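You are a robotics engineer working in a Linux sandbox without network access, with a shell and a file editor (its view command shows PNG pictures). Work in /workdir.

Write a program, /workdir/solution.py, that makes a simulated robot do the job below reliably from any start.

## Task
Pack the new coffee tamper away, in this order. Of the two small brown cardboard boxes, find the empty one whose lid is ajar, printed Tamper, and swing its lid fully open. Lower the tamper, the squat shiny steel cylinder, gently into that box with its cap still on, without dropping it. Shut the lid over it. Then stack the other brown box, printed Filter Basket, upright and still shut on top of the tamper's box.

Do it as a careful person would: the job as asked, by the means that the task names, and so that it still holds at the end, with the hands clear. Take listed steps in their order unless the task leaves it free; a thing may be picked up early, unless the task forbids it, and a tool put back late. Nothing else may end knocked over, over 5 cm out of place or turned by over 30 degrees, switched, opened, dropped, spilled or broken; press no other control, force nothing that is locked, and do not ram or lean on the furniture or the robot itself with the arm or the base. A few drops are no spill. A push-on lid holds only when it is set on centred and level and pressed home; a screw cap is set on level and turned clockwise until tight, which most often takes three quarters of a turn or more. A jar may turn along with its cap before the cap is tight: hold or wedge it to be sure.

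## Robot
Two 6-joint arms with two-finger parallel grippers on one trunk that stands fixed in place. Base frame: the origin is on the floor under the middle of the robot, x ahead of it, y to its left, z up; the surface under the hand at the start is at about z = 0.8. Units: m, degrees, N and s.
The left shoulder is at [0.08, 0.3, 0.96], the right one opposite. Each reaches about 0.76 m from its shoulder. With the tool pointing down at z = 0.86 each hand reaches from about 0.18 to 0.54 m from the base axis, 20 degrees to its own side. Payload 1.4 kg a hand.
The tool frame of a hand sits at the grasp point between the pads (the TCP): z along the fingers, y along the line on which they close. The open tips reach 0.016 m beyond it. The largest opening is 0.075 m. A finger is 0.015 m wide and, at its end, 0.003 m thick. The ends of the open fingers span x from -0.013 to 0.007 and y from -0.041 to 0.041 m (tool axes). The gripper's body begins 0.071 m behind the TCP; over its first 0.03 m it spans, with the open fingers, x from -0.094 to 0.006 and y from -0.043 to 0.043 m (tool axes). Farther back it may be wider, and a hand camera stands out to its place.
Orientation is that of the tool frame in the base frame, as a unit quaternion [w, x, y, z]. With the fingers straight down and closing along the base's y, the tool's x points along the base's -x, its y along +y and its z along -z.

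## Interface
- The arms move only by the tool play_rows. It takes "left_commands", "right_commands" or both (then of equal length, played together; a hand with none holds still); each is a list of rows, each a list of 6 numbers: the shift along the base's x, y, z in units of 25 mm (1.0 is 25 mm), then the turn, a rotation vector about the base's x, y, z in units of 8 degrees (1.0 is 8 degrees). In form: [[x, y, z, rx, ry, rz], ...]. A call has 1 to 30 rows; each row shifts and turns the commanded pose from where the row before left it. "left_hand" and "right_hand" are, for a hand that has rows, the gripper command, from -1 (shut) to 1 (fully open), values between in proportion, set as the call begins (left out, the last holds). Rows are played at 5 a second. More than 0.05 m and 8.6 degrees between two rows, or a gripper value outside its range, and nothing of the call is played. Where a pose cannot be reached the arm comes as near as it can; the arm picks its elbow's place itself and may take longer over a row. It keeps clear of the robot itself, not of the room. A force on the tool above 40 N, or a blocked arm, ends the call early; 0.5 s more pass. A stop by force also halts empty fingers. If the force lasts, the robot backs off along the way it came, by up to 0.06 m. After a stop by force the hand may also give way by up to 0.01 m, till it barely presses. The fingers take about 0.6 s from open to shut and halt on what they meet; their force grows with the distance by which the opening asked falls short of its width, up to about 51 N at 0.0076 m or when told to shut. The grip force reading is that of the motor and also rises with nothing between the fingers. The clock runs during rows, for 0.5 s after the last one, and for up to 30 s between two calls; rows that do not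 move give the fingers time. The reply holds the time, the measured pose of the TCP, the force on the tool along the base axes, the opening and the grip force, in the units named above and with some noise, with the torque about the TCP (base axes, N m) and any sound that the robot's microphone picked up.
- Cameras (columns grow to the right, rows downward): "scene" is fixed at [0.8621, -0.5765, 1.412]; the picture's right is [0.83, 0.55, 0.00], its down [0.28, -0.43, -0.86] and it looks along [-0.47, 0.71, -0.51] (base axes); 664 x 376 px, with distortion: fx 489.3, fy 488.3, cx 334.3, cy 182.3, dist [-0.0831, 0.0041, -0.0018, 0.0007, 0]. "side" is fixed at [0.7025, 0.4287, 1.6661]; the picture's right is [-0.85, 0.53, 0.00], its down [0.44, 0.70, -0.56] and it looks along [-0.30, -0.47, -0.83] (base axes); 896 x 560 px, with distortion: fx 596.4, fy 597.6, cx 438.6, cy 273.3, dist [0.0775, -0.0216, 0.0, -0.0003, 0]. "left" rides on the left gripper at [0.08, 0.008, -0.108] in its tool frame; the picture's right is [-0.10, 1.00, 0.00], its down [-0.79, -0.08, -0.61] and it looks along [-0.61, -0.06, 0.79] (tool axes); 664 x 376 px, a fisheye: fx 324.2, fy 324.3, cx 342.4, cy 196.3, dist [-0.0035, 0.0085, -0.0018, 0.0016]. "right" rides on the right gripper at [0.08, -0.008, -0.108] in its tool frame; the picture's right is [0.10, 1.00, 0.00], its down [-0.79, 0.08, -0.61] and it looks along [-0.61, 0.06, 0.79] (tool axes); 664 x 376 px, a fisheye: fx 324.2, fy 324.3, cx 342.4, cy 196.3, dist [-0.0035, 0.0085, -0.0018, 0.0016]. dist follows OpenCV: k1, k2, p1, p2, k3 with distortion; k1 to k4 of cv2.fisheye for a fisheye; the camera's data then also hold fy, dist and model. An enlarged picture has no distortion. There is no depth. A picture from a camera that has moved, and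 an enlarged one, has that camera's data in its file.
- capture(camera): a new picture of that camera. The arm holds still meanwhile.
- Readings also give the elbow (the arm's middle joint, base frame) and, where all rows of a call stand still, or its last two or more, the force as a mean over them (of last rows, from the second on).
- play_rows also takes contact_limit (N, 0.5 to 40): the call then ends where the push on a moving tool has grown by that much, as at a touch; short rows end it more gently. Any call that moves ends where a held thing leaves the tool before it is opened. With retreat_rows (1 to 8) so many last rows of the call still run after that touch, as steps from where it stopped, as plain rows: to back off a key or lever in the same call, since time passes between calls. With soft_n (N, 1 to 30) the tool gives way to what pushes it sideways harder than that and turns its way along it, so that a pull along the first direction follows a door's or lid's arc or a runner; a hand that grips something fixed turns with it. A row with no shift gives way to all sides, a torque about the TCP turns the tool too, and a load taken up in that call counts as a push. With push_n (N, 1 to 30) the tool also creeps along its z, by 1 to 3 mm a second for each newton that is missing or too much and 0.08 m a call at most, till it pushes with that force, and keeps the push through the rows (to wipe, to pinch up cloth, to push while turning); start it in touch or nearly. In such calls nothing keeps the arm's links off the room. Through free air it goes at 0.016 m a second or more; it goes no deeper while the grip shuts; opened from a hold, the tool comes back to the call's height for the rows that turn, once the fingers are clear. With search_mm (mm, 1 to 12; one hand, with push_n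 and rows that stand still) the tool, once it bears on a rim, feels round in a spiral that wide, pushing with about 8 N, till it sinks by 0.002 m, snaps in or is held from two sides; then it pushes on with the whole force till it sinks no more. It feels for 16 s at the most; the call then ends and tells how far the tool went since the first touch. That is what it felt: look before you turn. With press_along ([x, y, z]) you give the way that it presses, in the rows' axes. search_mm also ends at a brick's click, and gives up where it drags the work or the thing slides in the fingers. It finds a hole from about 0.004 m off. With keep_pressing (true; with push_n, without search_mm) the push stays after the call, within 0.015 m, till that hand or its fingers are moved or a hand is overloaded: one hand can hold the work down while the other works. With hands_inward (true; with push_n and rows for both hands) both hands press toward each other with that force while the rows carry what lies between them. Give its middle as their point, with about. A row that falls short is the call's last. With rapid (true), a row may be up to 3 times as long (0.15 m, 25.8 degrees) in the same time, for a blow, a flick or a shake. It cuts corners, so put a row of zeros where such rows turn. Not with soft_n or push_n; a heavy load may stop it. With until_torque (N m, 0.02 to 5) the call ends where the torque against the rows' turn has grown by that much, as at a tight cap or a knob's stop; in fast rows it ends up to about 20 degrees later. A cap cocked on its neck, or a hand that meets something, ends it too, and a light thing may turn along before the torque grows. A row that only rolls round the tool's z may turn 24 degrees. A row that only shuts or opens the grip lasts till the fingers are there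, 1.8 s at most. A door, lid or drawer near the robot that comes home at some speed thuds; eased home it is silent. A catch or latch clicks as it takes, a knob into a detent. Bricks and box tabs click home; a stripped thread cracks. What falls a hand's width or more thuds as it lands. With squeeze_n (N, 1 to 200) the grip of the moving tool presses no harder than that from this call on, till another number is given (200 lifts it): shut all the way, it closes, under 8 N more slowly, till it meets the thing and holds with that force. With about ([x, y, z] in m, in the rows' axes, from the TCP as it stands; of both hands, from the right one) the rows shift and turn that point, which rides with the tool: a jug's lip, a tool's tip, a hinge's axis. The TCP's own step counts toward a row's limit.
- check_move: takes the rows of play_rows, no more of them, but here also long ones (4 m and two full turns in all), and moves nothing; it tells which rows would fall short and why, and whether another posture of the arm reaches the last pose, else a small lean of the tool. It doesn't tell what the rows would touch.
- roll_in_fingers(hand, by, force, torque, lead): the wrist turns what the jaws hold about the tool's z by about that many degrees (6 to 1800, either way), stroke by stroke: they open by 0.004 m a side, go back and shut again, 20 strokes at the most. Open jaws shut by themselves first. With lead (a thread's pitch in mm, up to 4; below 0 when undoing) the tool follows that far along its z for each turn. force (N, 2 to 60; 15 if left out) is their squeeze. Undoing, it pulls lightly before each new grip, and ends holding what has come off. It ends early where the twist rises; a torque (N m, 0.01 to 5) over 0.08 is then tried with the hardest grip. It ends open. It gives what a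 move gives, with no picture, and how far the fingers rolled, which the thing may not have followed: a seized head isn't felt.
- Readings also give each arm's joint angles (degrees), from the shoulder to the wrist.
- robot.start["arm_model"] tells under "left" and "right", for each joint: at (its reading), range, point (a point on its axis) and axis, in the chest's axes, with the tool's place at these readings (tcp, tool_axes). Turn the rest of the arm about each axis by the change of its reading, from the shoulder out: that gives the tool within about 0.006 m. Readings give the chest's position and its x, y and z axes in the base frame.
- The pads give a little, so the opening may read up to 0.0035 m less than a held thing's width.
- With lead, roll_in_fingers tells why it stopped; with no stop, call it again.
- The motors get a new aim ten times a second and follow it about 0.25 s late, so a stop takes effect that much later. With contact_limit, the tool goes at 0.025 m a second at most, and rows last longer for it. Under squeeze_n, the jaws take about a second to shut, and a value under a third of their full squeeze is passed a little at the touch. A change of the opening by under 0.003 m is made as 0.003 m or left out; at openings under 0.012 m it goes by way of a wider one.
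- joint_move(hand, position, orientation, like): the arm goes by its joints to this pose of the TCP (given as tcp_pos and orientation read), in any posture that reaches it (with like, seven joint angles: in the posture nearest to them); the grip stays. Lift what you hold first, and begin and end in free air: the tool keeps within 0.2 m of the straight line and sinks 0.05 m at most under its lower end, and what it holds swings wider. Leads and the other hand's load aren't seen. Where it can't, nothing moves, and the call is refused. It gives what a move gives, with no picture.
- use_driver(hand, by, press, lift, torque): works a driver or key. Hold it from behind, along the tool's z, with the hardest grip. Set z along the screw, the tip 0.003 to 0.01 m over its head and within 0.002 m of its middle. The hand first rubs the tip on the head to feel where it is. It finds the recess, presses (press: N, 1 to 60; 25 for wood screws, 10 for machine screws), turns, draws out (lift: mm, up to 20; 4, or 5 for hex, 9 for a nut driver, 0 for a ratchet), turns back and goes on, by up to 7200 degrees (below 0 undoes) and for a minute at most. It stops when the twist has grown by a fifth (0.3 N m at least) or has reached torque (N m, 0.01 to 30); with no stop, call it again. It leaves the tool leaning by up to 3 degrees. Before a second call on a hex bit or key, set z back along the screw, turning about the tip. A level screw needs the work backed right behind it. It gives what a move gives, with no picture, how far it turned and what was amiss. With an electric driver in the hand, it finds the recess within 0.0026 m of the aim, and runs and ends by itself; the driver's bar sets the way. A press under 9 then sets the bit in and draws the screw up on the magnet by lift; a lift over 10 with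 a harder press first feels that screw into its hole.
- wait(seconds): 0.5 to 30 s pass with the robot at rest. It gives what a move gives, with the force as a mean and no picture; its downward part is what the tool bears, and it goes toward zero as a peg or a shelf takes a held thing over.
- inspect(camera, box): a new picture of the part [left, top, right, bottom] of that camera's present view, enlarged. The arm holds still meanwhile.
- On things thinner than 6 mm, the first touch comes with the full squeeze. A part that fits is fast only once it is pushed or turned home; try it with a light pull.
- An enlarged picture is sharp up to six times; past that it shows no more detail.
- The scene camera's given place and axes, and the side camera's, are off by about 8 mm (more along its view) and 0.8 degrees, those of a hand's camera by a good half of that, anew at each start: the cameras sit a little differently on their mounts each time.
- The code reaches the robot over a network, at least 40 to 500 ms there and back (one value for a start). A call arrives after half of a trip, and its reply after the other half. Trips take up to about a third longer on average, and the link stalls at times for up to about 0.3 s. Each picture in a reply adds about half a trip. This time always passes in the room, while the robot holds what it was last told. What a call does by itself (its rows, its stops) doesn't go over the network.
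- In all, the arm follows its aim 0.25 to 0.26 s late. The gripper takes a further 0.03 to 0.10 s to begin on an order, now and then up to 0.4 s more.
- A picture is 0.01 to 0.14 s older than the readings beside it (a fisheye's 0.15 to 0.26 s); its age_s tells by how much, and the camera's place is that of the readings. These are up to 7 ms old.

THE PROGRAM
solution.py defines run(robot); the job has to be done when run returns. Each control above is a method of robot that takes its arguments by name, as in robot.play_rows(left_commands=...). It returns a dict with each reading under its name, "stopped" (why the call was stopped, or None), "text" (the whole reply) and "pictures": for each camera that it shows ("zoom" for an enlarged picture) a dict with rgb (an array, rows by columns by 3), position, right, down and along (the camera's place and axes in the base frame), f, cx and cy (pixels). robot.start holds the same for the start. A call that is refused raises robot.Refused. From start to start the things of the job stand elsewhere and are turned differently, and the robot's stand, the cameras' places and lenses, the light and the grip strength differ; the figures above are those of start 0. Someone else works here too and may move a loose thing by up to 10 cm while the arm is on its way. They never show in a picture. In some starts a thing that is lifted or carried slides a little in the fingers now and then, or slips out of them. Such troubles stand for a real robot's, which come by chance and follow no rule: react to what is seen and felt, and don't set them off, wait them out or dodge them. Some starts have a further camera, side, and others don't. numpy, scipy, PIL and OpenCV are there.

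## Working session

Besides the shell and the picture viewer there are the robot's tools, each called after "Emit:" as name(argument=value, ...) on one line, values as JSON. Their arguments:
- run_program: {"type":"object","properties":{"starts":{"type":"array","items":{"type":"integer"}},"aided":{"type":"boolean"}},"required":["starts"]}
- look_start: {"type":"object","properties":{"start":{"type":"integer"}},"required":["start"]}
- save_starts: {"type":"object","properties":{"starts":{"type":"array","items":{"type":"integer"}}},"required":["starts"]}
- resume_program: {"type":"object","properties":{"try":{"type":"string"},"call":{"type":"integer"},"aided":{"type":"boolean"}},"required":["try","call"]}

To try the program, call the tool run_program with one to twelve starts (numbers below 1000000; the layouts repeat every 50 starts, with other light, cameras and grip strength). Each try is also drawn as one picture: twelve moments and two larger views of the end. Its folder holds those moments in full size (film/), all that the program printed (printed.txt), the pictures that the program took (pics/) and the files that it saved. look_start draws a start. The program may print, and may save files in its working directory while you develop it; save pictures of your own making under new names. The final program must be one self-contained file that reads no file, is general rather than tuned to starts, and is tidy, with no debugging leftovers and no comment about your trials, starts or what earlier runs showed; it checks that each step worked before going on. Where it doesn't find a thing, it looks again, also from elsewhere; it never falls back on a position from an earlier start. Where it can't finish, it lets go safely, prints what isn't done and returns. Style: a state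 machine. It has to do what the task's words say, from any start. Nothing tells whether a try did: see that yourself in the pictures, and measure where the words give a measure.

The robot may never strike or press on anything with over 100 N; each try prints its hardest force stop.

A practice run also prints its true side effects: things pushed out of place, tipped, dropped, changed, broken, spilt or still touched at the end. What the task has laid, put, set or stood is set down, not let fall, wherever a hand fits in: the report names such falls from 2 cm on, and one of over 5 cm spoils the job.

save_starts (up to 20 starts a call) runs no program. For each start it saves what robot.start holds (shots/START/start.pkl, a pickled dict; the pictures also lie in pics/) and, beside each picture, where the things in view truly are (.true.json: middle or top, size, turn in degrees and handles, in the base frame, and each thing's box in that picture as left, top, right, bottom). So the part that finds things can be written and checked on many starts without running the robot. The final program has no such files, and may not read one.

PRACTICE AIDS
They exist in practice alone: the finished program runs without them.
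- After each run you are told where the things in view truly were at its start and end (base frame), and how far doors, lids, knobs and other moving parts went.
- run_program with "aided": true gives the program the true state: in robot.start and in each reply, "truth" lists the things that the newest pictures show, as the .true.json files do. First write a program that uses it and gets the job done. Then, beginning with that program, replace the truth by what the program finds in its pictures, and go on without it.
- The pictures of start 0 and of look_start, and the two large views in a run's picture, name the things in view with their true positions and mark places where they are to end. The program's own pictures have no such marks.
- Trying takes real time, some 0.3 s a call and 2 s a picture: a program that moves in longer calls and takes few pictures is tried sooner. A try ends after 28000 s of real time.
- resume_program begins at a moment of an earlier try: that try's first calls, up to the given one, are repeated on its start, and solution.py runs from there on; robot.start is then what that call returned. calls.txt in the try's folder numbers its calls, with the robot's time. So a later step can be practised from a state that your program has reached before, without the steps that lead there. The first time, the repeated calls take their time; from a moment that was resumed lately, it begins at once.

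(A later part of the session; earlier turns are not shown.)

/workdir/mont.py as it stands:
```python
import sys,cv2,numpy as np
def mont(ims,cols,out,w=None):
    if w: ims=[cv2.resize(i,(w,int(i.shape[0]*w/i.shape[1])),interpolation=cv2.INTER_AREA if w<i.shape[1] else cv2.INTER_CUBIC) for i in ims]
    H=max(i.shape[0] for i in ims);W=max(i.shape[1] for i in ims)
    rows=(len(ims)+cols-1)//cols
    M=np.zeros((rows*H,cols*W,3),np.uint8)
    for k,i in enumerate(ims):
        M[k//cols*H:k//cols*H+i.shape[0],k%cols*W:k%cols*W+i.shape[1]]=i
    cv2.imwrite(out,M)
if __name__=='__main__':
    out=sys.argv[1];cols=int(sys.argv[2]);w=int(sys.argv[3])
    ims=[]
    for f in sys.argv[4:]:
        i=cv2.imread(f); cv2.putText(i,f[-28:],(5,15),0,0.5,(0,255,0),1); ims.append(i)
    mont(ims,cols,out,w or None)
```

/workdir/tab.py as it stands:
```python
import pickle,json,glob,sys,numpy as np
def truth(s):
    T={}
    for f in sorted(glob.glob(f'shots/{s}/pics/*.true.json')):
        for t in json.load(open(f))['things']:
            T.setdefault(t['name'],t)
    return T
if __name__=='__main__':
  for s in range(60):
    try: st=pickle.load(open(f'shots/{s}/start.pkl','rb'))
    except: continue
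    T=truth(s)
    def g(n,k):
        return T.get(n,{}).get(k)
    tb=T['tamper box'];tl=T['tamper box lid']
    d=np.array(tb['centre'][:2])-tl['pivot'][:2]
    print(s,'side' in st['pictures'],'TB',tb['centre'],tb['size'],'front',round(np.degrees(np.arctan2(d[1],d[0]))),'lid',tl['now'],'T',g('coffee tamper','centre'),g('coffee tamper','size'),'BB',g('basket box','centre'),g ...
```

View /workdir/v/a.png

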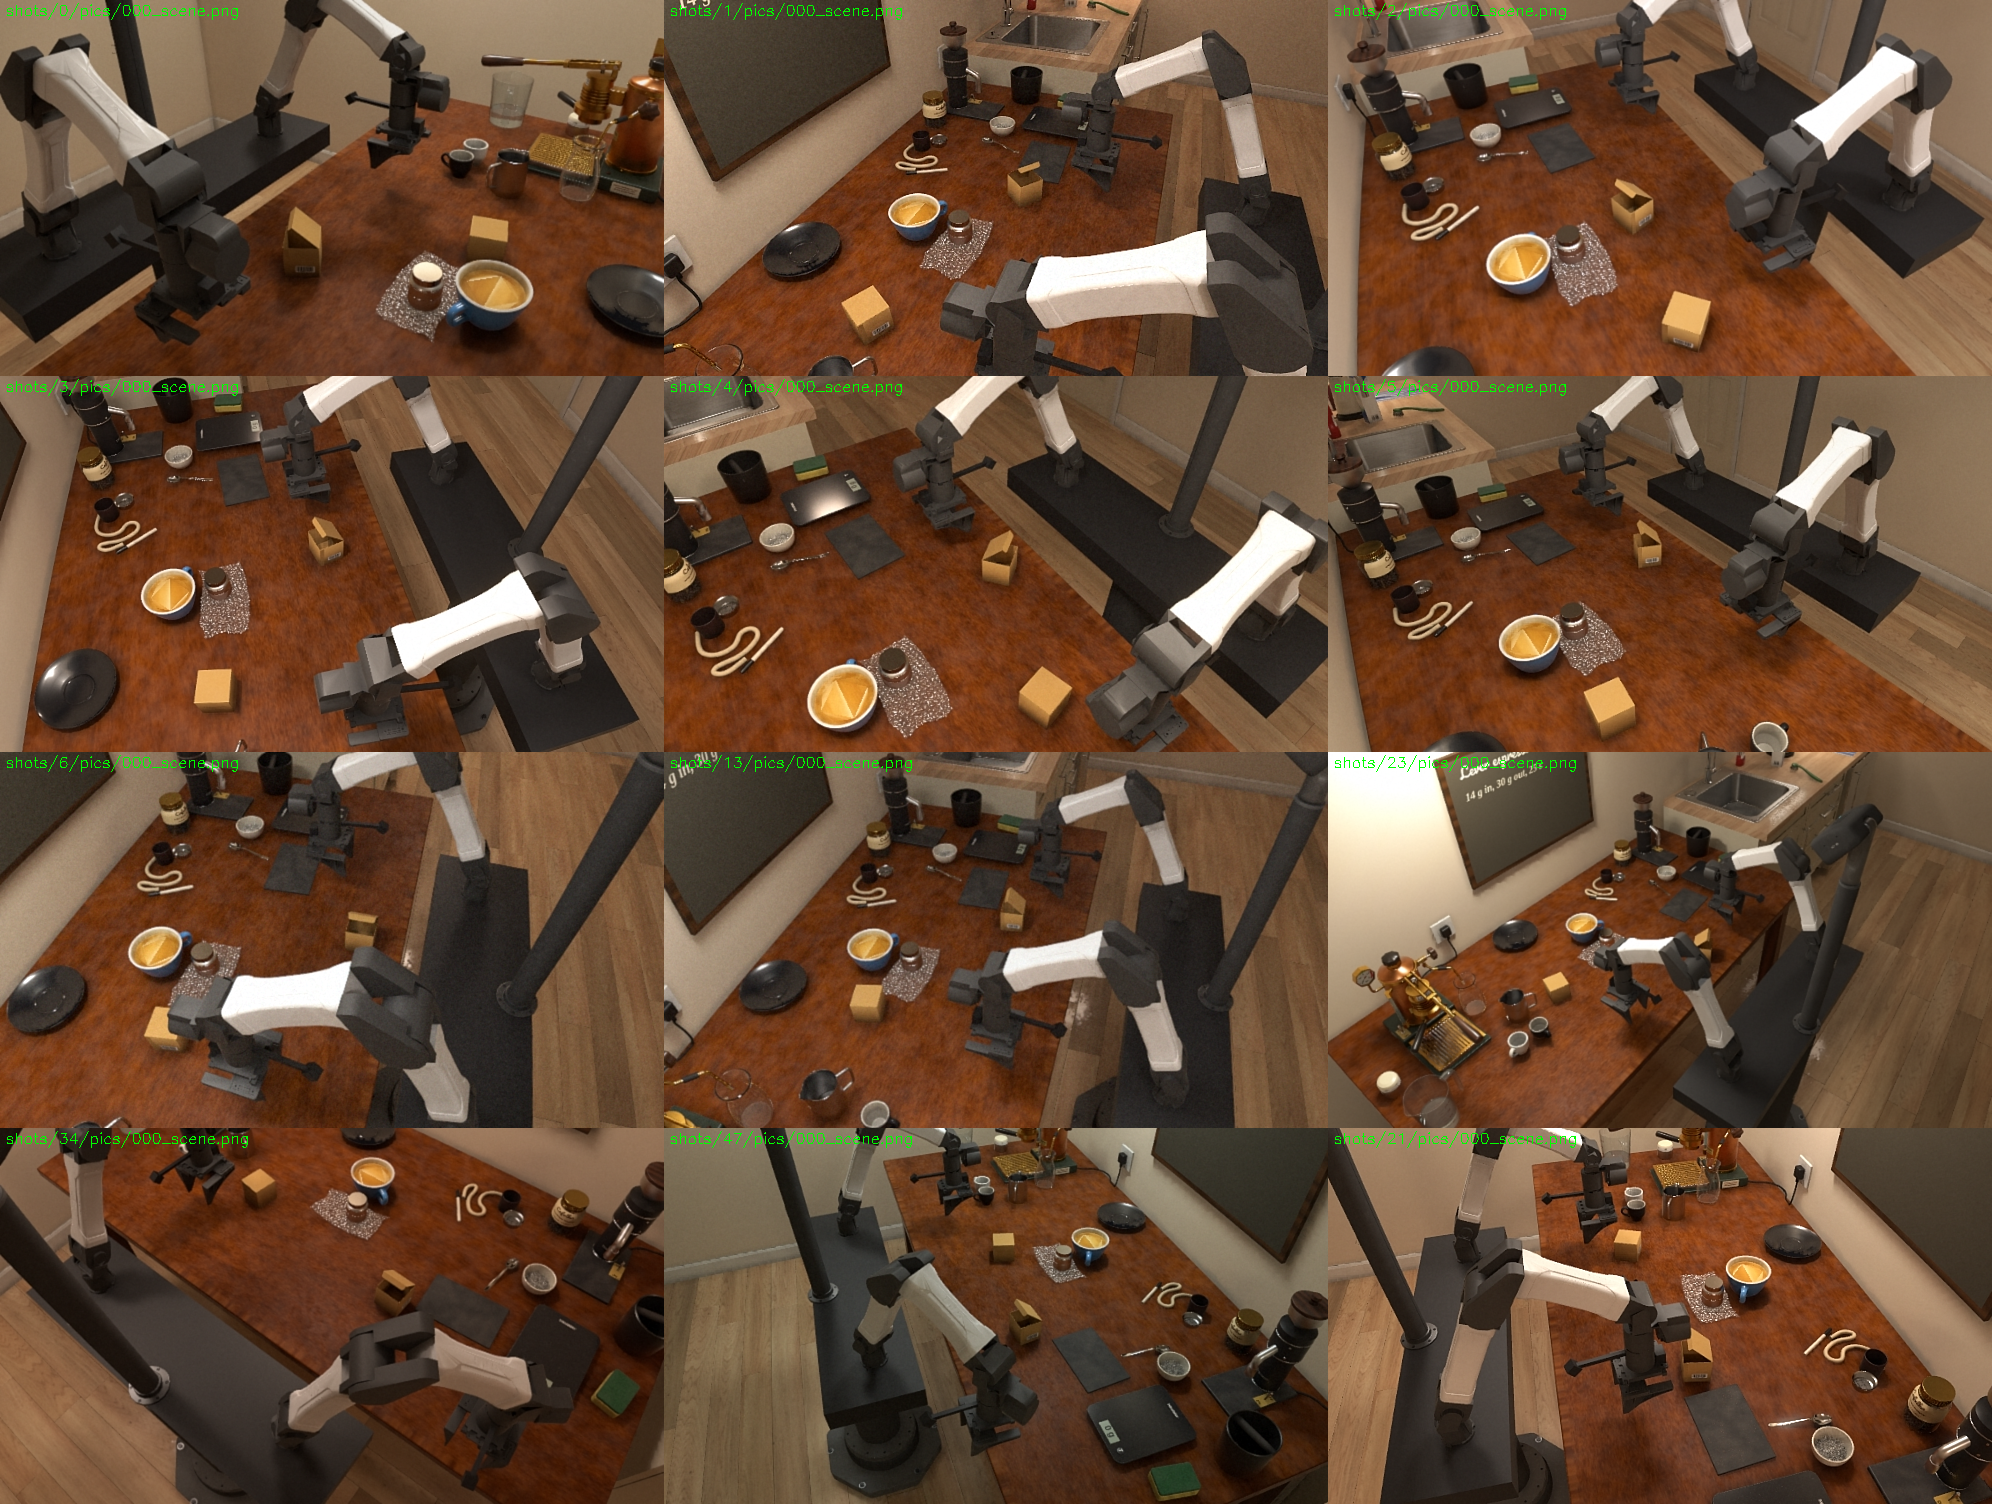

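View /workdir/v/b.png

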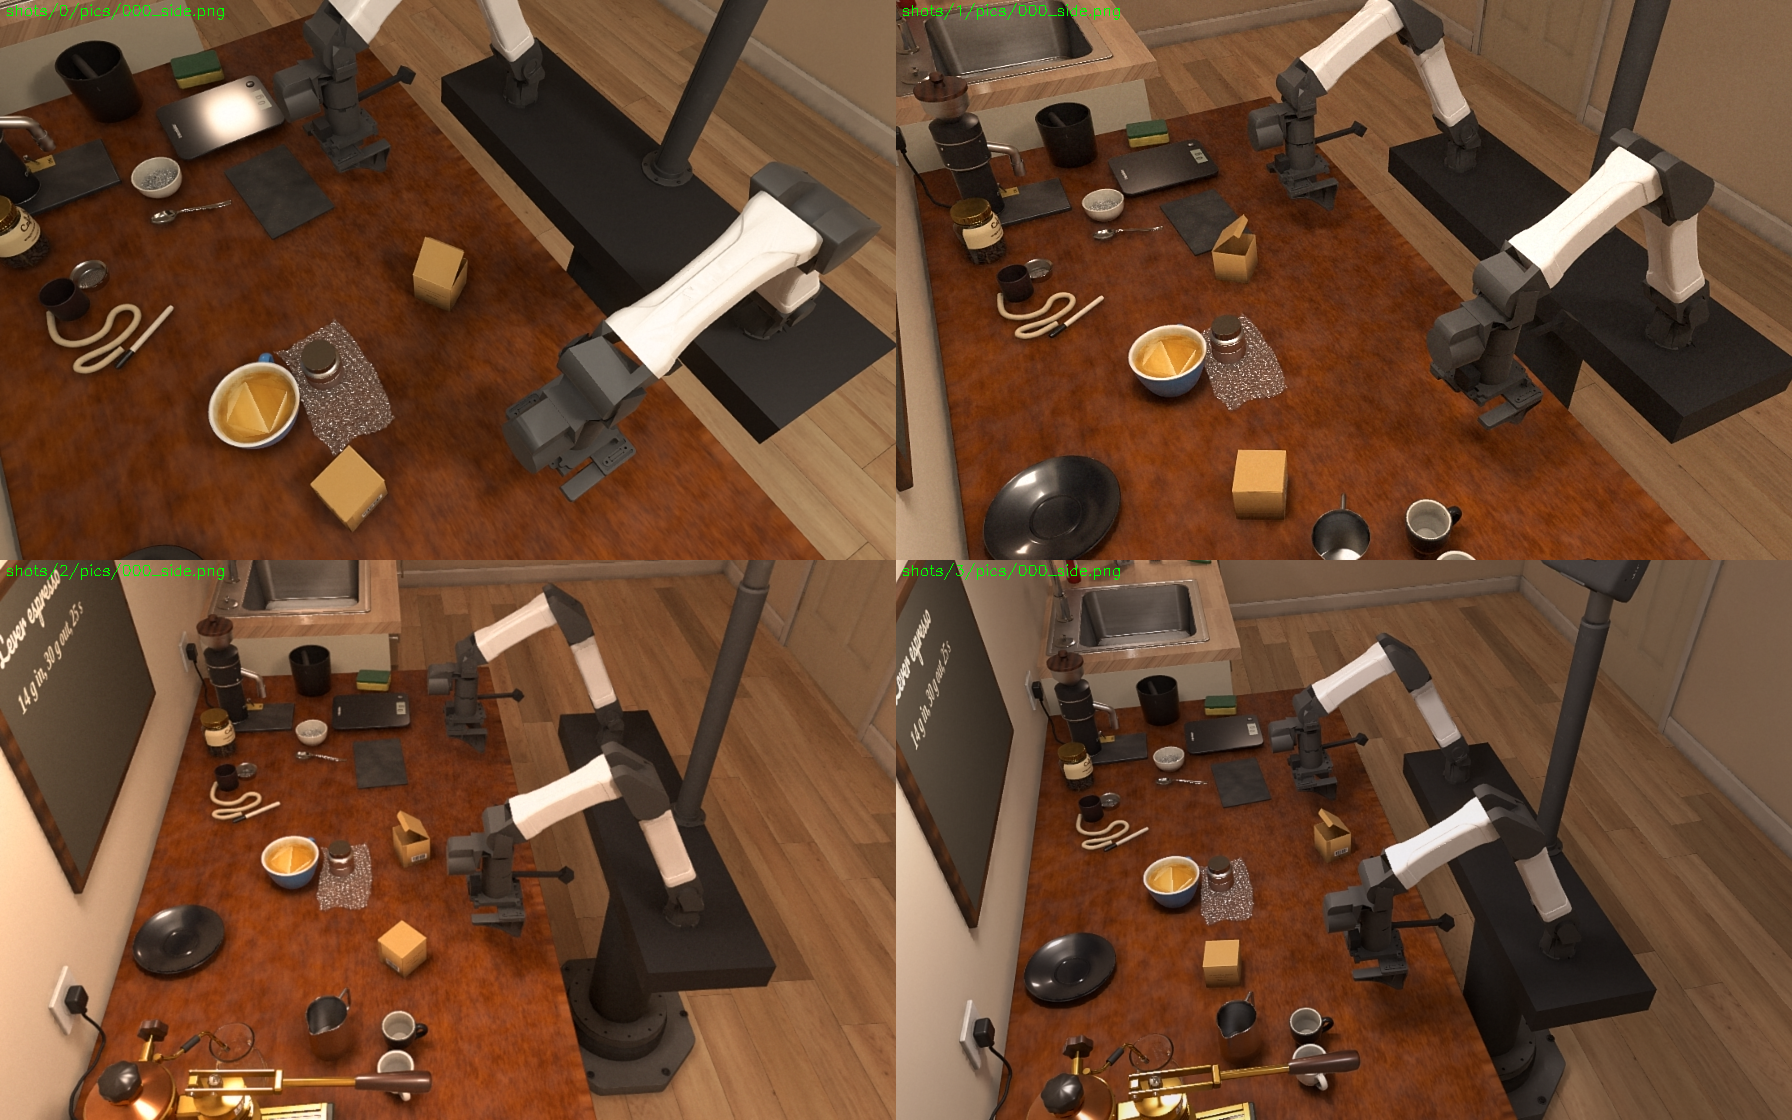

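```bash
cd /workdir; cat > solution.py <<'E'
import numpy as np, cv2
def proj(p,P):
    d=np.array(P)-p['position']
    x=d@p['right']/(d@p['along']);y=d@p['down']/(d@p['along'])
    r2=x*x+y*y;k=p['dist'];s=1+k[0]*r2+k[1]*r2*r2
    return p['cx']+p['f']*x*s,p['cy']+p['fy']*y*s,p['f']/(d@p['along'])
def run(robot):
    print(robot.start.keys())
    print(robot.start['truth'])
    T={t['name']:t for t in robot.start['truth']}
    for cam in ('scene','side'):
        p=robot.start['pictures'][cam]
        for n in ('tamper box','coffee tamper','basket box'):
            c=np.array(T[n]['centre']);c[2]=0.85
            u,v,s=proj(p,c);h=0.08*s
            r=robot.inspect(camera=cam,box=[int(u-h),int(v-h),int(u+h),int(v+h)])
            z=r['pictures']['zoom']
            print(n,[int(u-h),int(v-h),int(u+h),int(v+h)],{a:(b if a!='rgb' else b.shape) for a,b in z.items()})
    print(r['text'],r.keys())
    r=robot.check_move(right_commands=[[12,12,0,0,0,0],[4,0,0,0,0,0]])
    print(r)
E
```

```text
(no output)
```

Emit:
run_program(starts=[0,2], aided=true)

```text
start 0: the program ran to its end; ended at 2 s after 7 calls; force stops 0; side effects: none; picture: runs/004_start0/film.png
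truly, at the start (base frame, m): tamper box lid middle [0.422, -0.026, 0.894], turned to 44.3 degrees (shut 0.0, open 150.0); coffee tamper middle [0.651, 0.008, 0.845], turned -70.0 degrees; tamper box middle [0.417, -0.029, 0.834], turned 122.0 degrees; basket box middle [0.696, 0.19, 0.832], turned -74.0 degrees; tamping mat middle [0.56, -0.38, 0.803], turned -86.0 degrees; espresso cup middle [0.525, 0.46, 0.828], turned 180.0 degrees; espresso cup middle [0.54, 0.55, 0.828], turned 110.0 degrees; milk pitcher middle [0.651, 0.435, 0.847], turned 60.0 degrees; basket box lid middle [0.7, 0.191, 0.864], turned to -0.0 degrees (shut 0.0, open 150.0); teaspoon middle [0.715, -0.41, 0.807], turned -10.0 degrees; kitchen scale middle [0.58, -0.61, 0.809], turned -90.0 degrees; bubble wrap middle [0.644, 0.031, 0.803], its own corners [[0.595, 0.128, 0.809], [0.597, -0.067, 0.809], [0.703, -0.07, 0.803], [0.695, 0.129, 0.803]], 100% lying open; kitchen scale tare button middle [0.494, -0.665, 0.819], slid to -0.0 (shut 0.0, open 0.002); tamper cap middle [0.651, 0.008, 0.818], turned -70.0 degrees; sugar bowl middle [0.74, -0.495, 0.82], turned -90.0 degrees
truly, at the end (base frame, m): tamper box lid middle [0.422, -0.026, 0.894], turned to 44.3 degrees (shut 0.0, open 150.0); coffee tamper middle [0.651, 0.008, 0.845], turned -70.0 degrees; tamper box middle [0.417, -0.029, 0.834], turned 122.0 degrees; basket box middle [0.696, 0.19, 0.832], turned -74.0 degrees; tamping mat middle [0.56, -0.38, 0.803], turned -86.0 degrees; espresso cup middle [0.525, 0.46, 0.828], turned 180.0 degrees; espresso cup middle [0.54, 0.55, 0.828], turned 110.0 degrees; milk pitcher middle [0.651, 0.435, 0.847], turned 60.0 degrees; basket box lid middle [0.7, 0.191, 0.864], turned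 to -0.0 degrees (shut 0.0, open 150.0); teaspoon middle [0.715, -0.41, 0.807], turned -10.0 degrees; kitchen scale middle [0.58, -0.61, 0.809], turned -90.0 degrees; bubble wrap middle [0.644, 0.031, 0.803], its own corners [[0.595, 0.128, 0.809], [0.597, -0.067, 0.809], [0.703, -0.07, 0.803], [0.695, 0.129, 0.803]], 100% lying open; kitchen scale tare button middle [0.494, -0.665, 0.819], slid to -0.0 (shut 0.0, open 0.002); tamper cap middle [0.651, 0.008, 0.818], turned -70.0 degrees; sugar bowl middle [0.74, -0.495, 0.82], turned -90.0 degrees
truly, parts that move: tamper box lid turns from 0 (shut) to 150 (open) degrees: 44.3 at the start, 44.3 to 44.3 on the way, 44.3 at the end; basket box lid turns from 0 (shut) to 150 (open) degrees: -0 at the start, -0 to -0 on the way, -0 at the end; kitchen scale tare button slides from 0 (shut) to 2 (open) mm: -0 at the start, -0 to -0 on the way, -0 at the end
urns', 'axis': [-0.53, 0.85, 0.0], 'pivot': [0.444, -0.012, 0.869], 'now': 44.3, 'shut_open': [0.0, 150.0]}, {'name': 'coffee tamper', 'centre': [0.651, 0.008, 0.845], 'size': [0.058, 0.058, 0.05], 'yaw': -70.0, 'tilt': 180, 'foot_top_z': [0.82, 0.87]}, {'name': 'tamper box', 'centre': [0.417, -0.029, 0.834], 'size': [0.068, 0.066, 0.068], 'yaw': 122.0, 'tilt': 0, 'foot_top_z': [0.8, 0.868]}, {'name': 'basket box', 'centre': [0.696, 0.19, 0.832], 'size': [0.068, 0.068, 0.064], 'yaw': -74.0, 'tilt': 0, 'foot_top_z': [0.8, 0.864]}, {'name': 'tamping mat', 'centre': [0.56, -0.38, 0.803], 'size': [0.2, 0.13, 0.006], 'yaw': -86.0, 'tilt': 0, 'foot_top_z': [0.8, 0.806]}, {'name': 'espresso cup', 'centre': [0.525, 0.46, 0.828], 'size': [0.084, 0.06, 0.056], 'yaw': 180.0, 'tilt': 0, 'foot_top_z': [0.8, 0.856], 'handles': [[0.487, 0.46, 0.837]]}, {'name': 'espresso cup', 'centre':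 [0.54, 0.55, 0.828], 'size': [0.084, 0.06, 0.056], 'yaw': 110.0, 'tilt': 0, 'foot_top_z': [0.8, 0.856], 'handles': [[0.527, 0.586, 0.837]]}, {'name': 'milk pitcher', 'centre': [0.651, 0.435, 0.847], 'size': [0.113, 0.077, 0.095], 'yaw': 60.0, 'tilt': 0, 'foot_top_z': [0.8, 0.895]}, {'name': 'basket box lid', 'centre': [0.7, 0.191, 0.864], 'handles': [[0.728, 0.199, 0.866]], 'moves': 'turns', 'axis': [0.27, -0.96, 0.0], 'pivot': [0.664, 0.181, 0.865], 'now': -0.0, 'shut_open': [0.0, 150.0]}, {'name': 'teaspoon', 'centre': [0.715, -0.41, 0.807], 'size': [0.14, 0.029, 0.014], 'yaw': -10.0, 'tilt': 0, 'foot_top_z': [0.8, 0.814], 'handles': [[0.696, -0.407, 0.807]]}, {'name': 'kitchen scale', 'centre': [0.58, -0.61, 0.809], 'size': [0.17, 0.22, 0.018], 'yaw': -90.0, 'tilt': 0, 'foot_top_z': [0.8, 0.818]}, {'name': 'bubble wrap', 'centre': [0.644, 0.031, 0.803], 'corners': [[0.703, -0.07, 0.803], [0.695, 0.129, 0.803], [0.595, 0.128, 0.809], [0.597, -0.067, 0.809]], 'top_z': 0.809, 'own_corners': [[0.595, 0.128, 0.809], [0.597, -0.067, 0.809], [0.703, -0.07, 0.803], [0.695, 0.129, 0.803]], 'lies_open': 1.0}, {'name': 'kitchen scale tare button', 'centre': [0.494, -0.665, 0.819], 'handles': [[0.494, -0.665, 0.821]], 'moves': 'slides', 'axis': [0.0, 0.0, -1.0], 'now': -0.0, 'shut_open': [0.0, 0.002]}, {'name': 'tamper cap', 'centre': [0.651, 0.008, 0.818], 'size': [0.058, 0.057, 0.026], 'yaw': -70.0, 'tilt': 180, 'foot_top_z': [0.805, 0.831]}, {'name': 'sugar bowl', 'centre': [0.74, -0.495, 0.82], 'size': [0.084, 0.084, 0.04], 'yaw': -90.0, 'tilt': 0, 'foot_top_z': [0.8, 0.84]}], 'pictures': {}}

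start 2: the program ran to its end; ended at 5 s after 7 calls; force stops 0; side effects: none; picture: runs/004_start2/film.png
truly, at the start (base frame, m): tamper box lid middle [0.586, 0.02, 0.894], turned to 44.3 degrees (shut 0.0, open 150.0); coffee tamper middle [0.751, 0.058, 0.845], turned -70.0 degrees; tamper box middle [0.591, 0.022, 0.834], turned -73.0 degrees; basket box middle [0.623, 0.322, 0.832], turned -137.0 degrees; basket box lid middle [0.626, 0.319, 0.864], turned to -0.0 degrees (shut 0.0, open 150.0); tamping mat middle [0.66, -0.33, 0.803], turned -86.0 degrees; espresso cup middle [0.625, 0.51, 0.828], turned 180.0 degrees; kitchen scale tare button middle [0.594, -0.615, 0.819], slid to -0.0 (shut 0.0, open 0.002); espresso cup middle [0.64, 0.6, 0.828], turned 110.0 degrees; kitchen scale middle [0.68, -0.56, 0.809], turned -90.0 degrees; milk pitcher middle [0.751, 0.485, 0.847], turned 60.0 degrees; bubble wrap middle [0.744, 0.081, 0.803], its own corners [[0.695, 0.178, 0.809], [0.697, -0.017, 0.809], [0.803, -0.02, 0.803], [0.795, 0.179, 0.803]], 100% lying open; tamper cap middle [0.751, 0.058, 0.818], turned -70.0 degrees
truly, at the end (base frame, m): tamper box lid middle [0.586, 0.02, 0.894], turned to 44.3 degrees (shut 0.0, open 150.0); coffee tamper middle [0.751, 0.058, 0.845], turned -70.0 degrees; tamper box middle [0.591, 0.022, 0.834], turned -73.0 degrees; basket box middle [0.623, 0.322, 0.832], turned -137.0 degrees; basket box lid middle [0.626, 0.319, 0.864], turned to -0.0 degrees (shut 0.0, open 150.0); tamping mat middle [0.66, -0.33, 0.803], turned -86.0 degrees; espresso cup middle [0.625, 0.51, 0.828], turned 180.0 degrees; kitchen scale tare button middle [0.594, -0.615, 0.819], slid to -0.0 (shut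 0.0, open 0.002); espresso cup middle [0.64, 0.6, 0.828], turned 110.0 degrees; kitchen scale middle [0.68, -0.56, 0.809], turned -90.0 degrees; milk pitcher middle [0.751, 0.485, 0.847], turned 60.0 degrees; bubble wrap middle [0.744, 0.081, 0.803], its own corners [[0.695, 0.178, 0.809], [0.697, -0.017, 0.809], [0.803, -0.02, 0.803], [0.795, 0.179, 0.803]], 100% lying open; tamper cap middle [0.751, 0.058, 0.818], turned -70.0 degrees
truly, parts that move: tamper box lid turns from 0 (shut) to 150 (open) degrees: 44.3 at the start, 44.3 to 44.3 on the way, 44.3 at the end; basket box lid turns from 0 (shut) to 150 (open) degrees: -0 at the start, -0 to -0 on the way, -0 at the end; kitchen scale tare button slides from 0 (shut) to 2 (open) mm: -0 at the start, -0 to -0 on the way, -0 at the end
t pose from here)', 'right hand would fall short': 'row 1, 2 (row 1: joint 4 at its end (1 is at the shoulder); short by 0.265 m and 0.0 degrees; no clear posture reaches the last pose from here)', 'truth': [{'name': 'tamper box lid', 'centre': [0.586, 0.02, 0.894], 'handles': [[0.604, 0.026, 0.914]], 'moves': 'turns', 'axis': [0.29, -0.96, 0.0], 'pivot': [0.56, 0.013, 0.869], 'now': 44.3, 'shut_open': [0.0, 150.0]}, {'name': 'coffee tamper', 'centre': [0.751, 0.058, 0.845], 'size': [0.058, 0.058, 0.05], 'yaw': -70.0, 'tilt': 180, 'foot_top_z': [0.82, 0.87]}, {'name': 'tamper box', 'centre': [0.591, 0.022, 0.834], 'size': [0.068, 0.066, 0.068], 'yaw': -73.0, 'tilt': 0, 'foot_top_z': [0.8, 0.868]}, {'name': 'basket box', 'centre': [0.623, 0.322, 0.832], 'size': [0.068, 0.068, 0.064], 'yaw': -137.0, 'tilt': 0, 'foot_top_z': [0.8, 0.864]}, {'name': 'basket box lid', 'centre': [0.626, 0.319, 0.864], 'handles': [[0.646, 0.298, 0.866]], 'moves': 'turns', 'axis': [-0.73, -0.69, 0.0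], 'pivot': [0.6, 0.346, 0.865], 'now': -0.0, 'shut_open': [0.0, 150.0]}, {'name': 'tamping mat', 'centre': [0.66, -0.33, 0.803], 'size': [0.2, 0.13, 0.006], 'yaw': -86.0, 'tilt': 0, 'foot_top_z': [0.8, 0.806]}, {'name': 'espresso cup', 'centre': [0.625, 0.51, 0.828], 'size': [0.084, 0.06, 0.056], 'yaw': 180.0, 'tilt': 0, 'foot_top_z': [0.8, 0.856], 'handles': [[0.587, 0.51, 0.837]]}, {'name': 'kitchen scale tare button', 'centre': [0.594, -0.615, 0.819], 'handles': [[0.594, -0.615, 0.821]], 'moves': 'slides', 'axis': [0.0, 0.0, -1.0], 'now': -0.0, 'shut_open': [0.0, 0.002]}, {'name': 'espresso cup', 'centre': [0.64, 0.6, 0.828], 'size': [0.084, 0.06, 0.056], 'yaw': 110.0, 'tilt': 0, 'foot_top_z': [0.8, 0.856], 'handles': [[0.627, 0.636, 0.837]]}, {'name': 'kitchen scale', 'centre': [0.68, -0.56, 0.809], 'size': [0.17, 0.22, 0.018], 'yaw': -90.0, 'tilt': 0, 'foot_top_z': [0.8, 0.818]}, {'name': 'milk pitcher', 'centre': [0.751, 0.485, 0.847], 'size': [0.113, 0.077, 0.095], 'yaw': 60.0, 'tilt': 0, 'foot_top_z': [0.8, 0.895]}, {'name': 'bubble wrap', 'centre': [0.744, 0.081, 0.803], 'corners': [[0.803, -0.02, 0.803], [0.795, 0.179, 0.803], [0.695, 0.178, 0.809], [0.697, -0.017, 0.809]], 'top_z': 0.809, 'own_corners': [[0.695, 0.178, 0.809], [0.697, -0.017, 0.809], [0.803, -0.02, 0.803], [0.795, 0.179, 0.803]], 'lies_open': 1.0}, {'name': 'tamper cap', 'centre': [0.751, 0.058, 0.818], 'size': [0.058, 0.057, 0.026], 'yaw': -70.0, 'tilt': 180, 'foot_top_z': [0.805, 0.831]}], 'pictures': {}}
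```

```bash
cd /workdir; ls runs/004_start0 runs/004_start0/pics; cut -c1-700 runs/004_start0/printed.txt | tail -32 | head -31; cat runs/004_start0/calls.txt; python3 mont.py v/a.png 3 600 runs/004_start0/pics/*zoom*.png runs/004_start2/pics/*zoom*.png
```

```text
runs/004_start0:
calls.txt
film
film.png
pics
printed.txt
solution.py

runs/004_start0/pics:
000_left.json
000_left.png
000_right.json
000_right.png
000_scene.json
000_scene.png
000_side.json
000_side.png
001_zoom.json
001_zoom.png
002_zoom.json
002_zoom.png
003_zoom.json
003_zoom.png
004_zoom.json
004_zoom.png
005_zoom.json
005_zoom.png
006_zoom.json
006_zoom.png
dict_keys(['stopped', 'text', 't', 'left_tcp_pos', 'left_orientation', 'left_ft_force', 'left_ft_torque', 'left_opening', 'left_finger_force', 'left_joint angles', 'left_elbow', 'right_tcp_pos', 'right_orientation', 'right_ft_force', 'right_ft_torque', 'right_opening', 'right_finger_force', 'right_joint angles', 'right_elbow', 'chest position', 'chest axes', 'truth', 'pictures', 'arm_model'])
[{'name': 'tamper box lid', 'centre': [0.422, -0.026, 0.894], 'handles': [[0.406, -0.036, 0.914]], 'moves': 'turns', 'axis': [-0.53, 0.85, 0.0], 'pivot': [0.444, -0.012, 0.869], 'now': 44.3, 'shut_open': [0.0, 150.0]}, {'name': 'coffee tamper', 'centre': [0.651, 0.008, 0.845], 'size': [0.058, 0.058, 0.05], 'yaw': -70.0, 'tilt': 180, 'foot_top_z': [0.82, 0.87]}, {'name': 'tamper box', 'centre': [0.417, -0.029, 0.834], 'size': [0.068, 0.066, 0.068], 'yaw': 122.0, 'tilt': 0, 'foot_top_z': [0.8, 0.868]}, {'name': 'basket box', 'centre': [0.696, 0.19, 0.832], 'size': [0.068, 0.068, 0.064], 'yaw': -74.0, 'tilt': 0, 'foot_top_z': [0.8, 0.864]}, {'name': 'tamping mat', 'centre': [0.56, -0.38, 0.803]
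tamper box [253, 204, 341, 292] {'position': array([ 0.8621, -0.5765,  1.412 ]), 'right': array([0.8329, 0.5534, 0.    ]), 'down': array([ 0.2846, -0.4283, -0.8576]), 'along': array([-0.4746,  0.7143, -0.5143]), 'f': 2069.0, 'cx': 491.0, 'cy': -92.0, 'age_s': 0.071, 'rgb': (377, 664, 3)}
coffee tamper [374, 236, 471, 333] {'position': array([ 0.8621, -0.5765,  1.412 ]), 'right': array([0.8329, 0.5534, 0.    ]), 'down': array([ 0.2846, -0.4283, -0.8576]), 'along': array([-0.4746,  0.7143, -0.5143]), 'f': 1850.7, 'cx': -5.7, 'cy': -204.2, 'age_s': 0.084, 'rgb': (377, 664, 3)}
basket box [442, 195, 528, 281] {'position': array([ 0.8621, -0.5765,  1.412 ]), 'right': array([0.8329, 0.5534, 0.    ]), 'down': array([ 0.2846, -0.4283, -0.8576]), 'along': array([-0.4746,  0.7143, -0.5143]), 'f': 2093.9, 'cx': -320.8, 'cy': -54.8, 'age_s': 0.091, 'rgb': (377, 664, 3)}
tamper box [388, 227, 486, 324] {'position': array([0.7025, 0.4287, 1.6661]), 'right': array([-0.8469,  0.5317,  0.    ]), 'down': array([ 0.4422,  0.7044, -0.5553]), 'along': array([-0.2952, -0.4703, -0.8317]), 'f': 3473.1, 'cx': 457.3, 'cy': 268.7, 'age_s': 0.088, 'rgb': (563, 896, 3)}
coffee tamper [264, 310, 371, 417] {'position': array([0.7025, 0.4287, 1.6661]), 'right': array([-0.8469,  0.5317,  0.    ]), 'down': array([ 0.4422,  0.7044, -0.5553]), 'along': array([-0.2952, -0.4703, -0.8317]), 'f': 3161.4, 'cx': 1085.7, 'cy': -192.9, 'age_s': 0.084, 'rgb': (563, 896, 3)}
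basket box [286, 428, 406, 548] {'position': array([0.7025, 0.4287, 1.6661]), 'right': array([-0.8469,  0.5317,  0.    ]), 'down': array([ 0.4422,  0.7044, -0.5553]), 'along': array([-0.2952, -0.4703, -0.8317]), 'f': 2867.3, 'cx': 888.2, 'cy': -735.1, 'age_s': 0.097, 'rgb': (563, 896, 3)}
4.81 times; it has an f, cx and cy of its own dict_keys(['stopped', 'text', '4.81 times; it has an f, cx and cy of its own', 'truth', 'pictures'])
{'stopped': None, 'text': 'right hand would fall short: row 1, 2 (row 1: joint 4 at its end (1 is at the shoulder); short by 0.266 m and 0.0 degrees; no clear posture reaches the last pose from here)', 'right hand would fall short': 'row 1, 2 (row 1: joint 4 at its end (1 is at the shoulder); short by 0.266 m and 0.0 degrees; no clear posture reaches the last pose from here)', 'truth': [{'name': 'tamper box lid', 'centre': [0.422, -0.026, 0.894], 'handles': [[0.406, -0.036, 0.914]], 'moves': 'turns', 'axis': [-0.53, 0.85, 0.0], 'pivot': [0.444, -0.012, 0.869], 'now': 44.3, 'shut_open': [0.0, 150.0]}, {'name': 'coffee tamper', 'centre': [0.651, 0.008, 0.845], 'size': [0.058, 0.058, 0.05], 'ya
1 0.2 s inspect
2 0.5 s inspect
3 0.9 s inspect
4 1.2 s inspect
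5 1.6 s inspect
6 2.0 s inspect
7 2.3 s check_move
```

View /workdir/v/a.png

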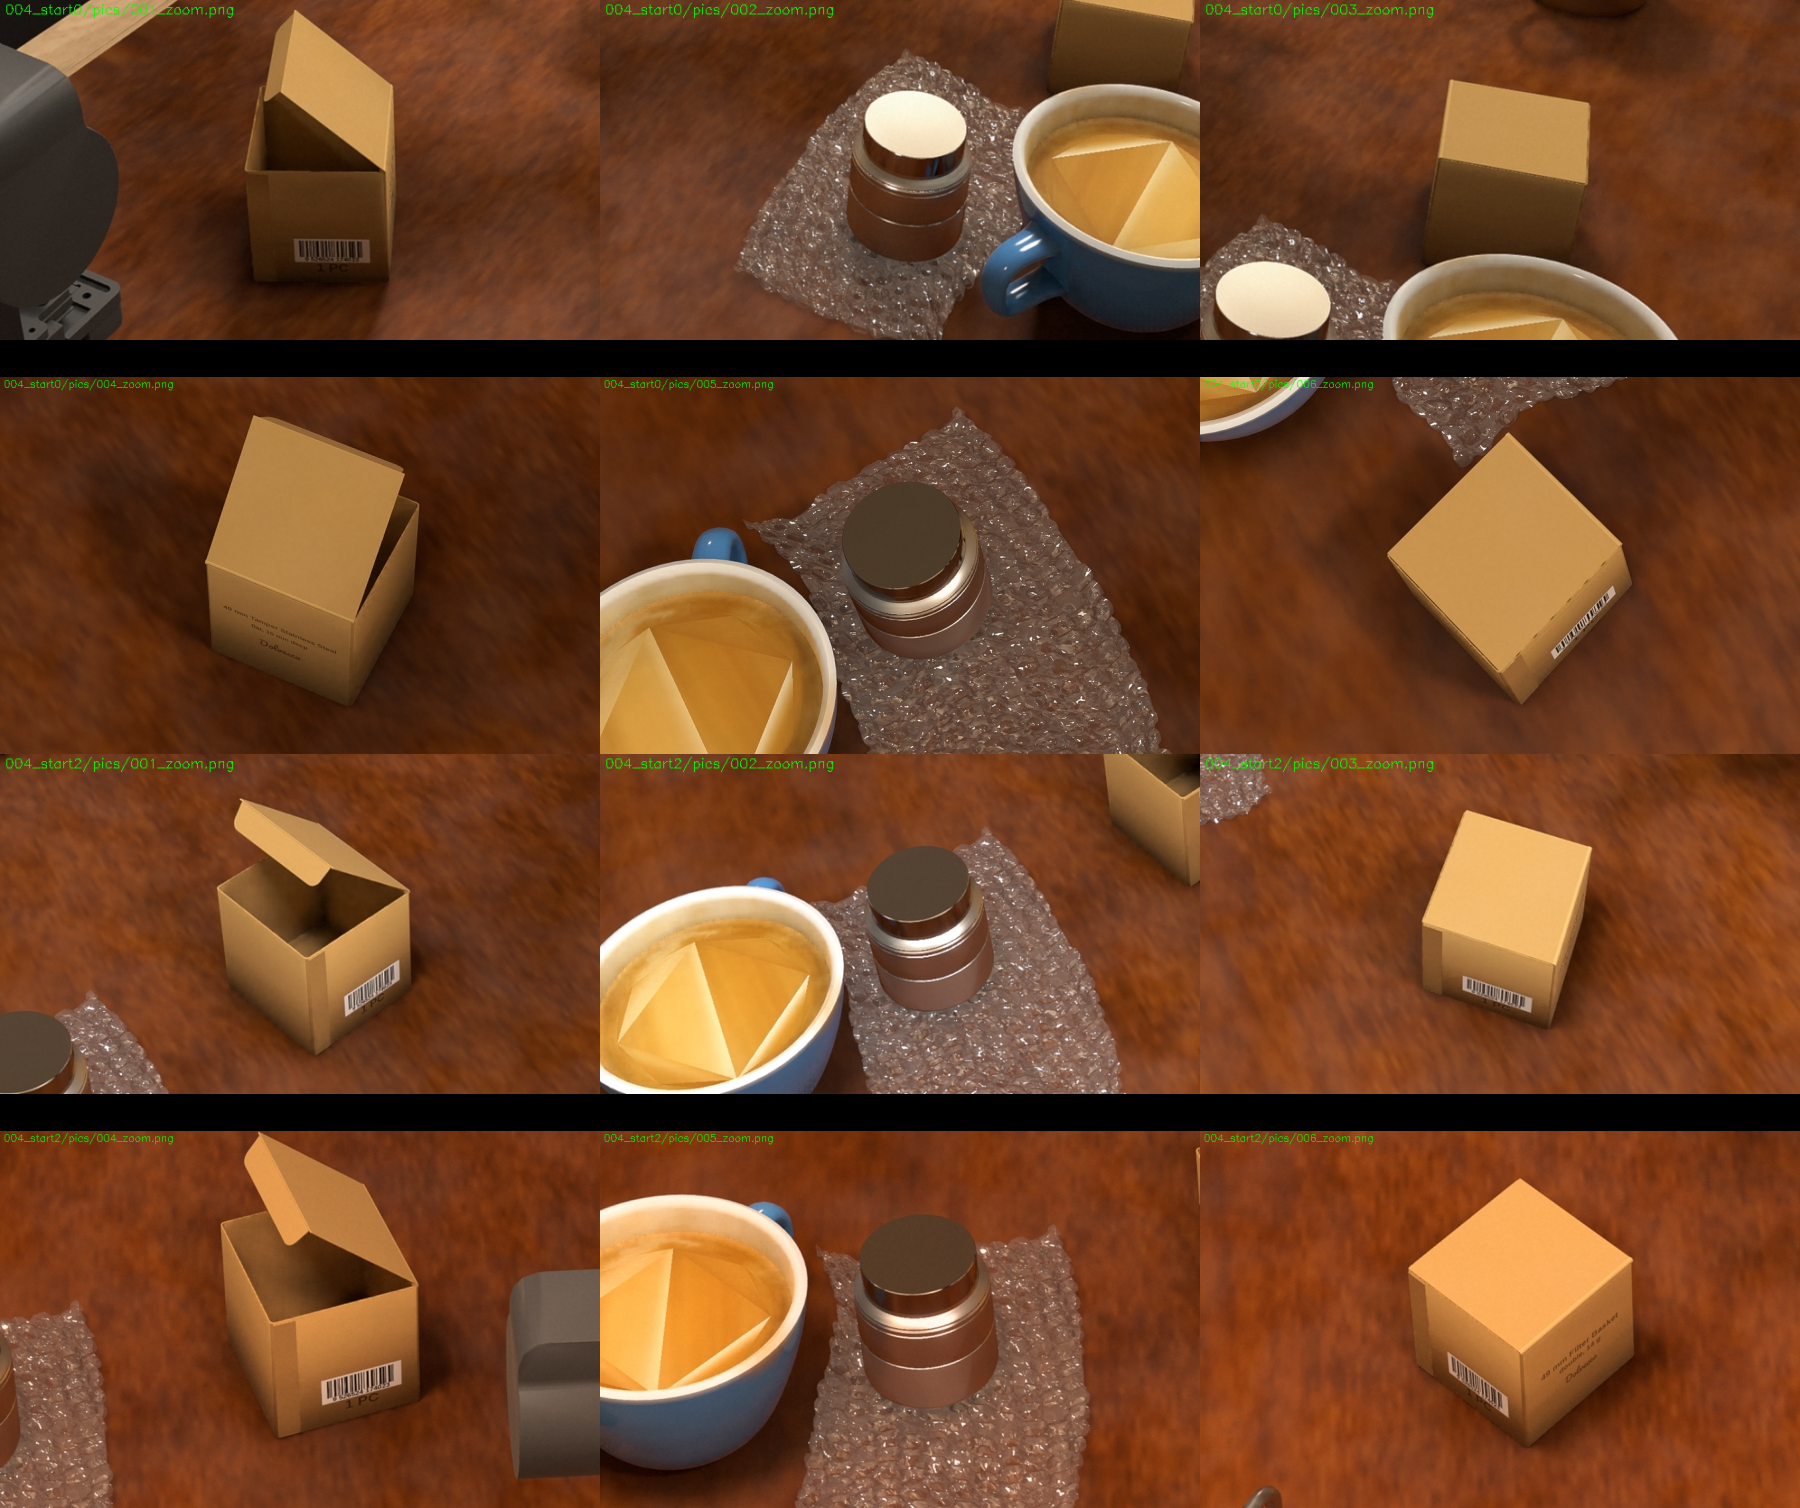

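```bash
cd /workdir; mkdir -p src; cat > src/kin.py <<'E'
import numpy as np
from scipy.spatial.transform import Rotation as Rot

def rotvec(v):
    return Rot.from_rotvec(v).as_matrix()

def axis_rot(a, t):
    c, s = np.cos(t), np.sin(t)
    K = np.array([[0, -a[2], a[1]], [a[2], 0, -a[0]], [-a[1], a[0], 0]])
    return np.eye(3) + s * K + (1 - c) * K @ K

class Kin:
    def __init__(self, model, chest):
        use = [i for i, a in enumerate(model['axis']) if np.linalg.norm(a) > 0.5]
        self.use = use
        self.at = np.radians(model['at'])[use]
        self.lim = np.radians(model['range'])[use]
        self.pt = np.array(model['point'])[use] + chest
        self.ax = np.array(model['axis'])[use]
        self.ax /= np.linalg.norm(self.ax, axis=1)[:, None]
        self.p0 = np.array(model['tcp']) + chest
        self.R0 = Rot.from_matrix(np.array(model['tool_axes']).T).as_matrix()
    def fk(self, q):
        R, t = np.eye(3), np.zeros(3)
        P, A = [], []
        for a, c, d in zip(self.ax, self.pt, q - self.at):
            P.append(R @ c + t); A.append(R @ a)
            Q = axis_rot(a, d)
            t = t + R @ (c - Q @ c)
            R = R @ Q
        return R @ self.p0 + t, R @ self.R0, np.array(P), np.array(A)
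    def ik(self, p, R, q=None):
        q = self.at.copy() if q is None else q.copy()
        for _ in range(60):
            pp, RR, P, A = self.fk(q)
            e = np.r_[p - pp, 0.3 * Rot.from_matrix(R @ RR.T).as_rotvec()]
            if np.linalg.norm(e) < 2e-4: break
            J = np.vstack([np.cross(A, pp - P).T, 0.3 * A.T])
            d = J.T @ np.linalg.solve(J @ J.T + 1e-4 * np.eye(6), e)
            d *= min(1, 0.4 / np.abs(d).max())
            q = np.clip(q + d, self.lim[:, 0], self.lim[:, 1])
        return q, np.linalg.norm(e)

def tool(az, tilt, roll=0):
    """az: heading deg; tilt from straight down toward heading"""
    D = np.diag([-1., 1, -1])
    return rotvec([0, 0, np.radians(az)]) @ rotvec([0, -np.radians(tilt), 0]) @ D @ rotvec([0, 0, np.radians(roll)])
E
cat > reach.py <<'E'
import sys;sys.path.insert(0,'src')
from kin import *
from tab import *
st=pickle.load(open('shots/0/start.pkl','rb'))
K={h:Kin(st['arm_model'][h],np.array(st['chest position'])) for h in('left','right')}
def mint(h,p,daz=0):
    k=K[h];d=p-k.pt[0];az=np.degrees(np.arctan2(d[1],d[0]))
    q0=k.at.copy()
    for t in range(0,95,3):
        q,e=k.ik(p,tool(az+daz,t),q0)
        if e<5e-4 and q[2]>np.radians(22): return t
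    return -1
if __name__=='__main__':
  k=K['right']
  q=k.at.copy()
  for a in (2,10,14,20,30,60,93,175):
    q[2]=np.radians(a);P=k.fk(q)[2];print(a,np.linalg.norm(P[3]-P[1]).round(4))
  for s in range(50):
    T=truth(s);o=[]
    for n,z in(('tamper box',0.865),('tamper box',0.95),('coffee tamper',0.865),('basket box',0.845)):
        p=np.array(T[n]['centre']);p[2]=z
        o.append((mint('left',p),mint('right',p)))
    print(s,o)
E
python3 reach.py
```

```text
2 0.5136
10 0.516
14 0.5163
20 0.5155
30 0.5111
60 0.4748
93 0.3977
175 0.0849
0 [(6, 0), (12, 6), (45, 48), (42, -1)]
1 [(-1, 21), (93, 27), (63, 54), (54, -1)]
2 [(33, 36), (39, 42), (66, -1), (21, -1)]
3 [(27, 0), (33, 0), (75, 48), (48, -1)]
4 [(21, 0), (30, 0), (63, 54), (0, 39)]
5 [(18, 0), (24, 0), (57, 60), (54, -1)]
6 [(6, 0), (15, 0), (42, 54), (27, -1)]
7 [(33, 0), (39, 0), (51, 42), (48, -1)]
8 [(45, 6), (51, 15), (42, 54), (0, 69)]
9 [(48, 0), (54, 9), (57, 60), (42, -1)]
10 [(30, 0), (36, 0), (57, 60), (12, 48)]
11 [(48, 12), (54, 21), (63, 54), (57, -1)]
12 [(24, 0), (30, 0), (45, 48), (0, 42)]
13 [(51, 3), (54, 12), (66, -1), (66, -1)]
14 [(18, 0), (24, 0), (45, 48), (36, -1)]
15 [(12, 0), (21, 0), (42, 54), (30, -1)]
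16 [(45, 21), (51, 27), (57, 60), (48, -1)]
17 [(42, 0), (48, 0), (57, 60), (54, -1)]
18 [(48, 0), (54, 9), (57, 60), (45, -1)]
19 [(57, 24), (63, 30), (57, 60), (48, -1)]
20 [(12, 0), (18, 0), (57, 60), (30, -1)]
21 [(66, 18), (72, 24), (57, 60), (0, 66)]
22 [(60, 12), (66, 18), (51, 42), (36, 81)]
23 [(21, 0), (27, 0), (66, -1), (45, -1)]
24 [(24, 0), (33, 0), (75, 48), (33, 66)]
25 [(21, 0), (30, 0), (51, 66), (6, -1)]
26 [(48, 12), (54, 21), (42, 54), (0, 75)]
27 [(18, 0), (24, 6), (51, 42), (45, -1)]
28 [(48, 3), (54, 12), (51, 42), (33, -1)]
29 [(33, 0), (39, 0), (57, 60), (30, -1)]
30 [(3, 6), (12, 15), (51, 66), (33, -1)]
31 [(24, 0), (33, 0), (75, 48), (3, 45)]
32 [(24, 0), (30, 0), (51, 42), (12, 69)]
33 [(18, 9), (27, 15), (57, 60), (15, 60)]
34 [(60, 0), (66, 3), (51, 42), (6, 60)]
35 [(3, 12), (12, 21), (51, 66), (36, -1)]
36 [(27, 0), (33, 6), (51, 42), (18, 63)]
37 [(45, 24), (51, 30), (42, 54), (0, 45)]
38 [(30, 0), (39, 0), (45, 48), (9, 60)]
39 [(24, 0), (33, 9), (45, 48), (0, 39)]
40 [(39, 0), (45, 0), (63, 54), (36, -1)]
41 [(54, 0), (60, 6), (51, 42), (27, 63)]
42 [(24, 0), (33, 0), (45, 48), (0, 60)]
43 [(78, 12), (81, 21), (63, 54), (54, -1)]
44 [(18, 0), (27, 0), (57, 60), (45, -1)]
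45 [(24, 0), (30, 0), (57, 60), (69, -1)]
46 [(36, 0), (42, 0), (57, 60), (60, -1)]
47 [(63, 0), (66, 0), (63, 54), (15, 33)]
48 [(21, 0), (30, 6), (66, -1), (24, -1)]
49 [(24, 24), (33, 30), (51, 66), (15, 60)]
```

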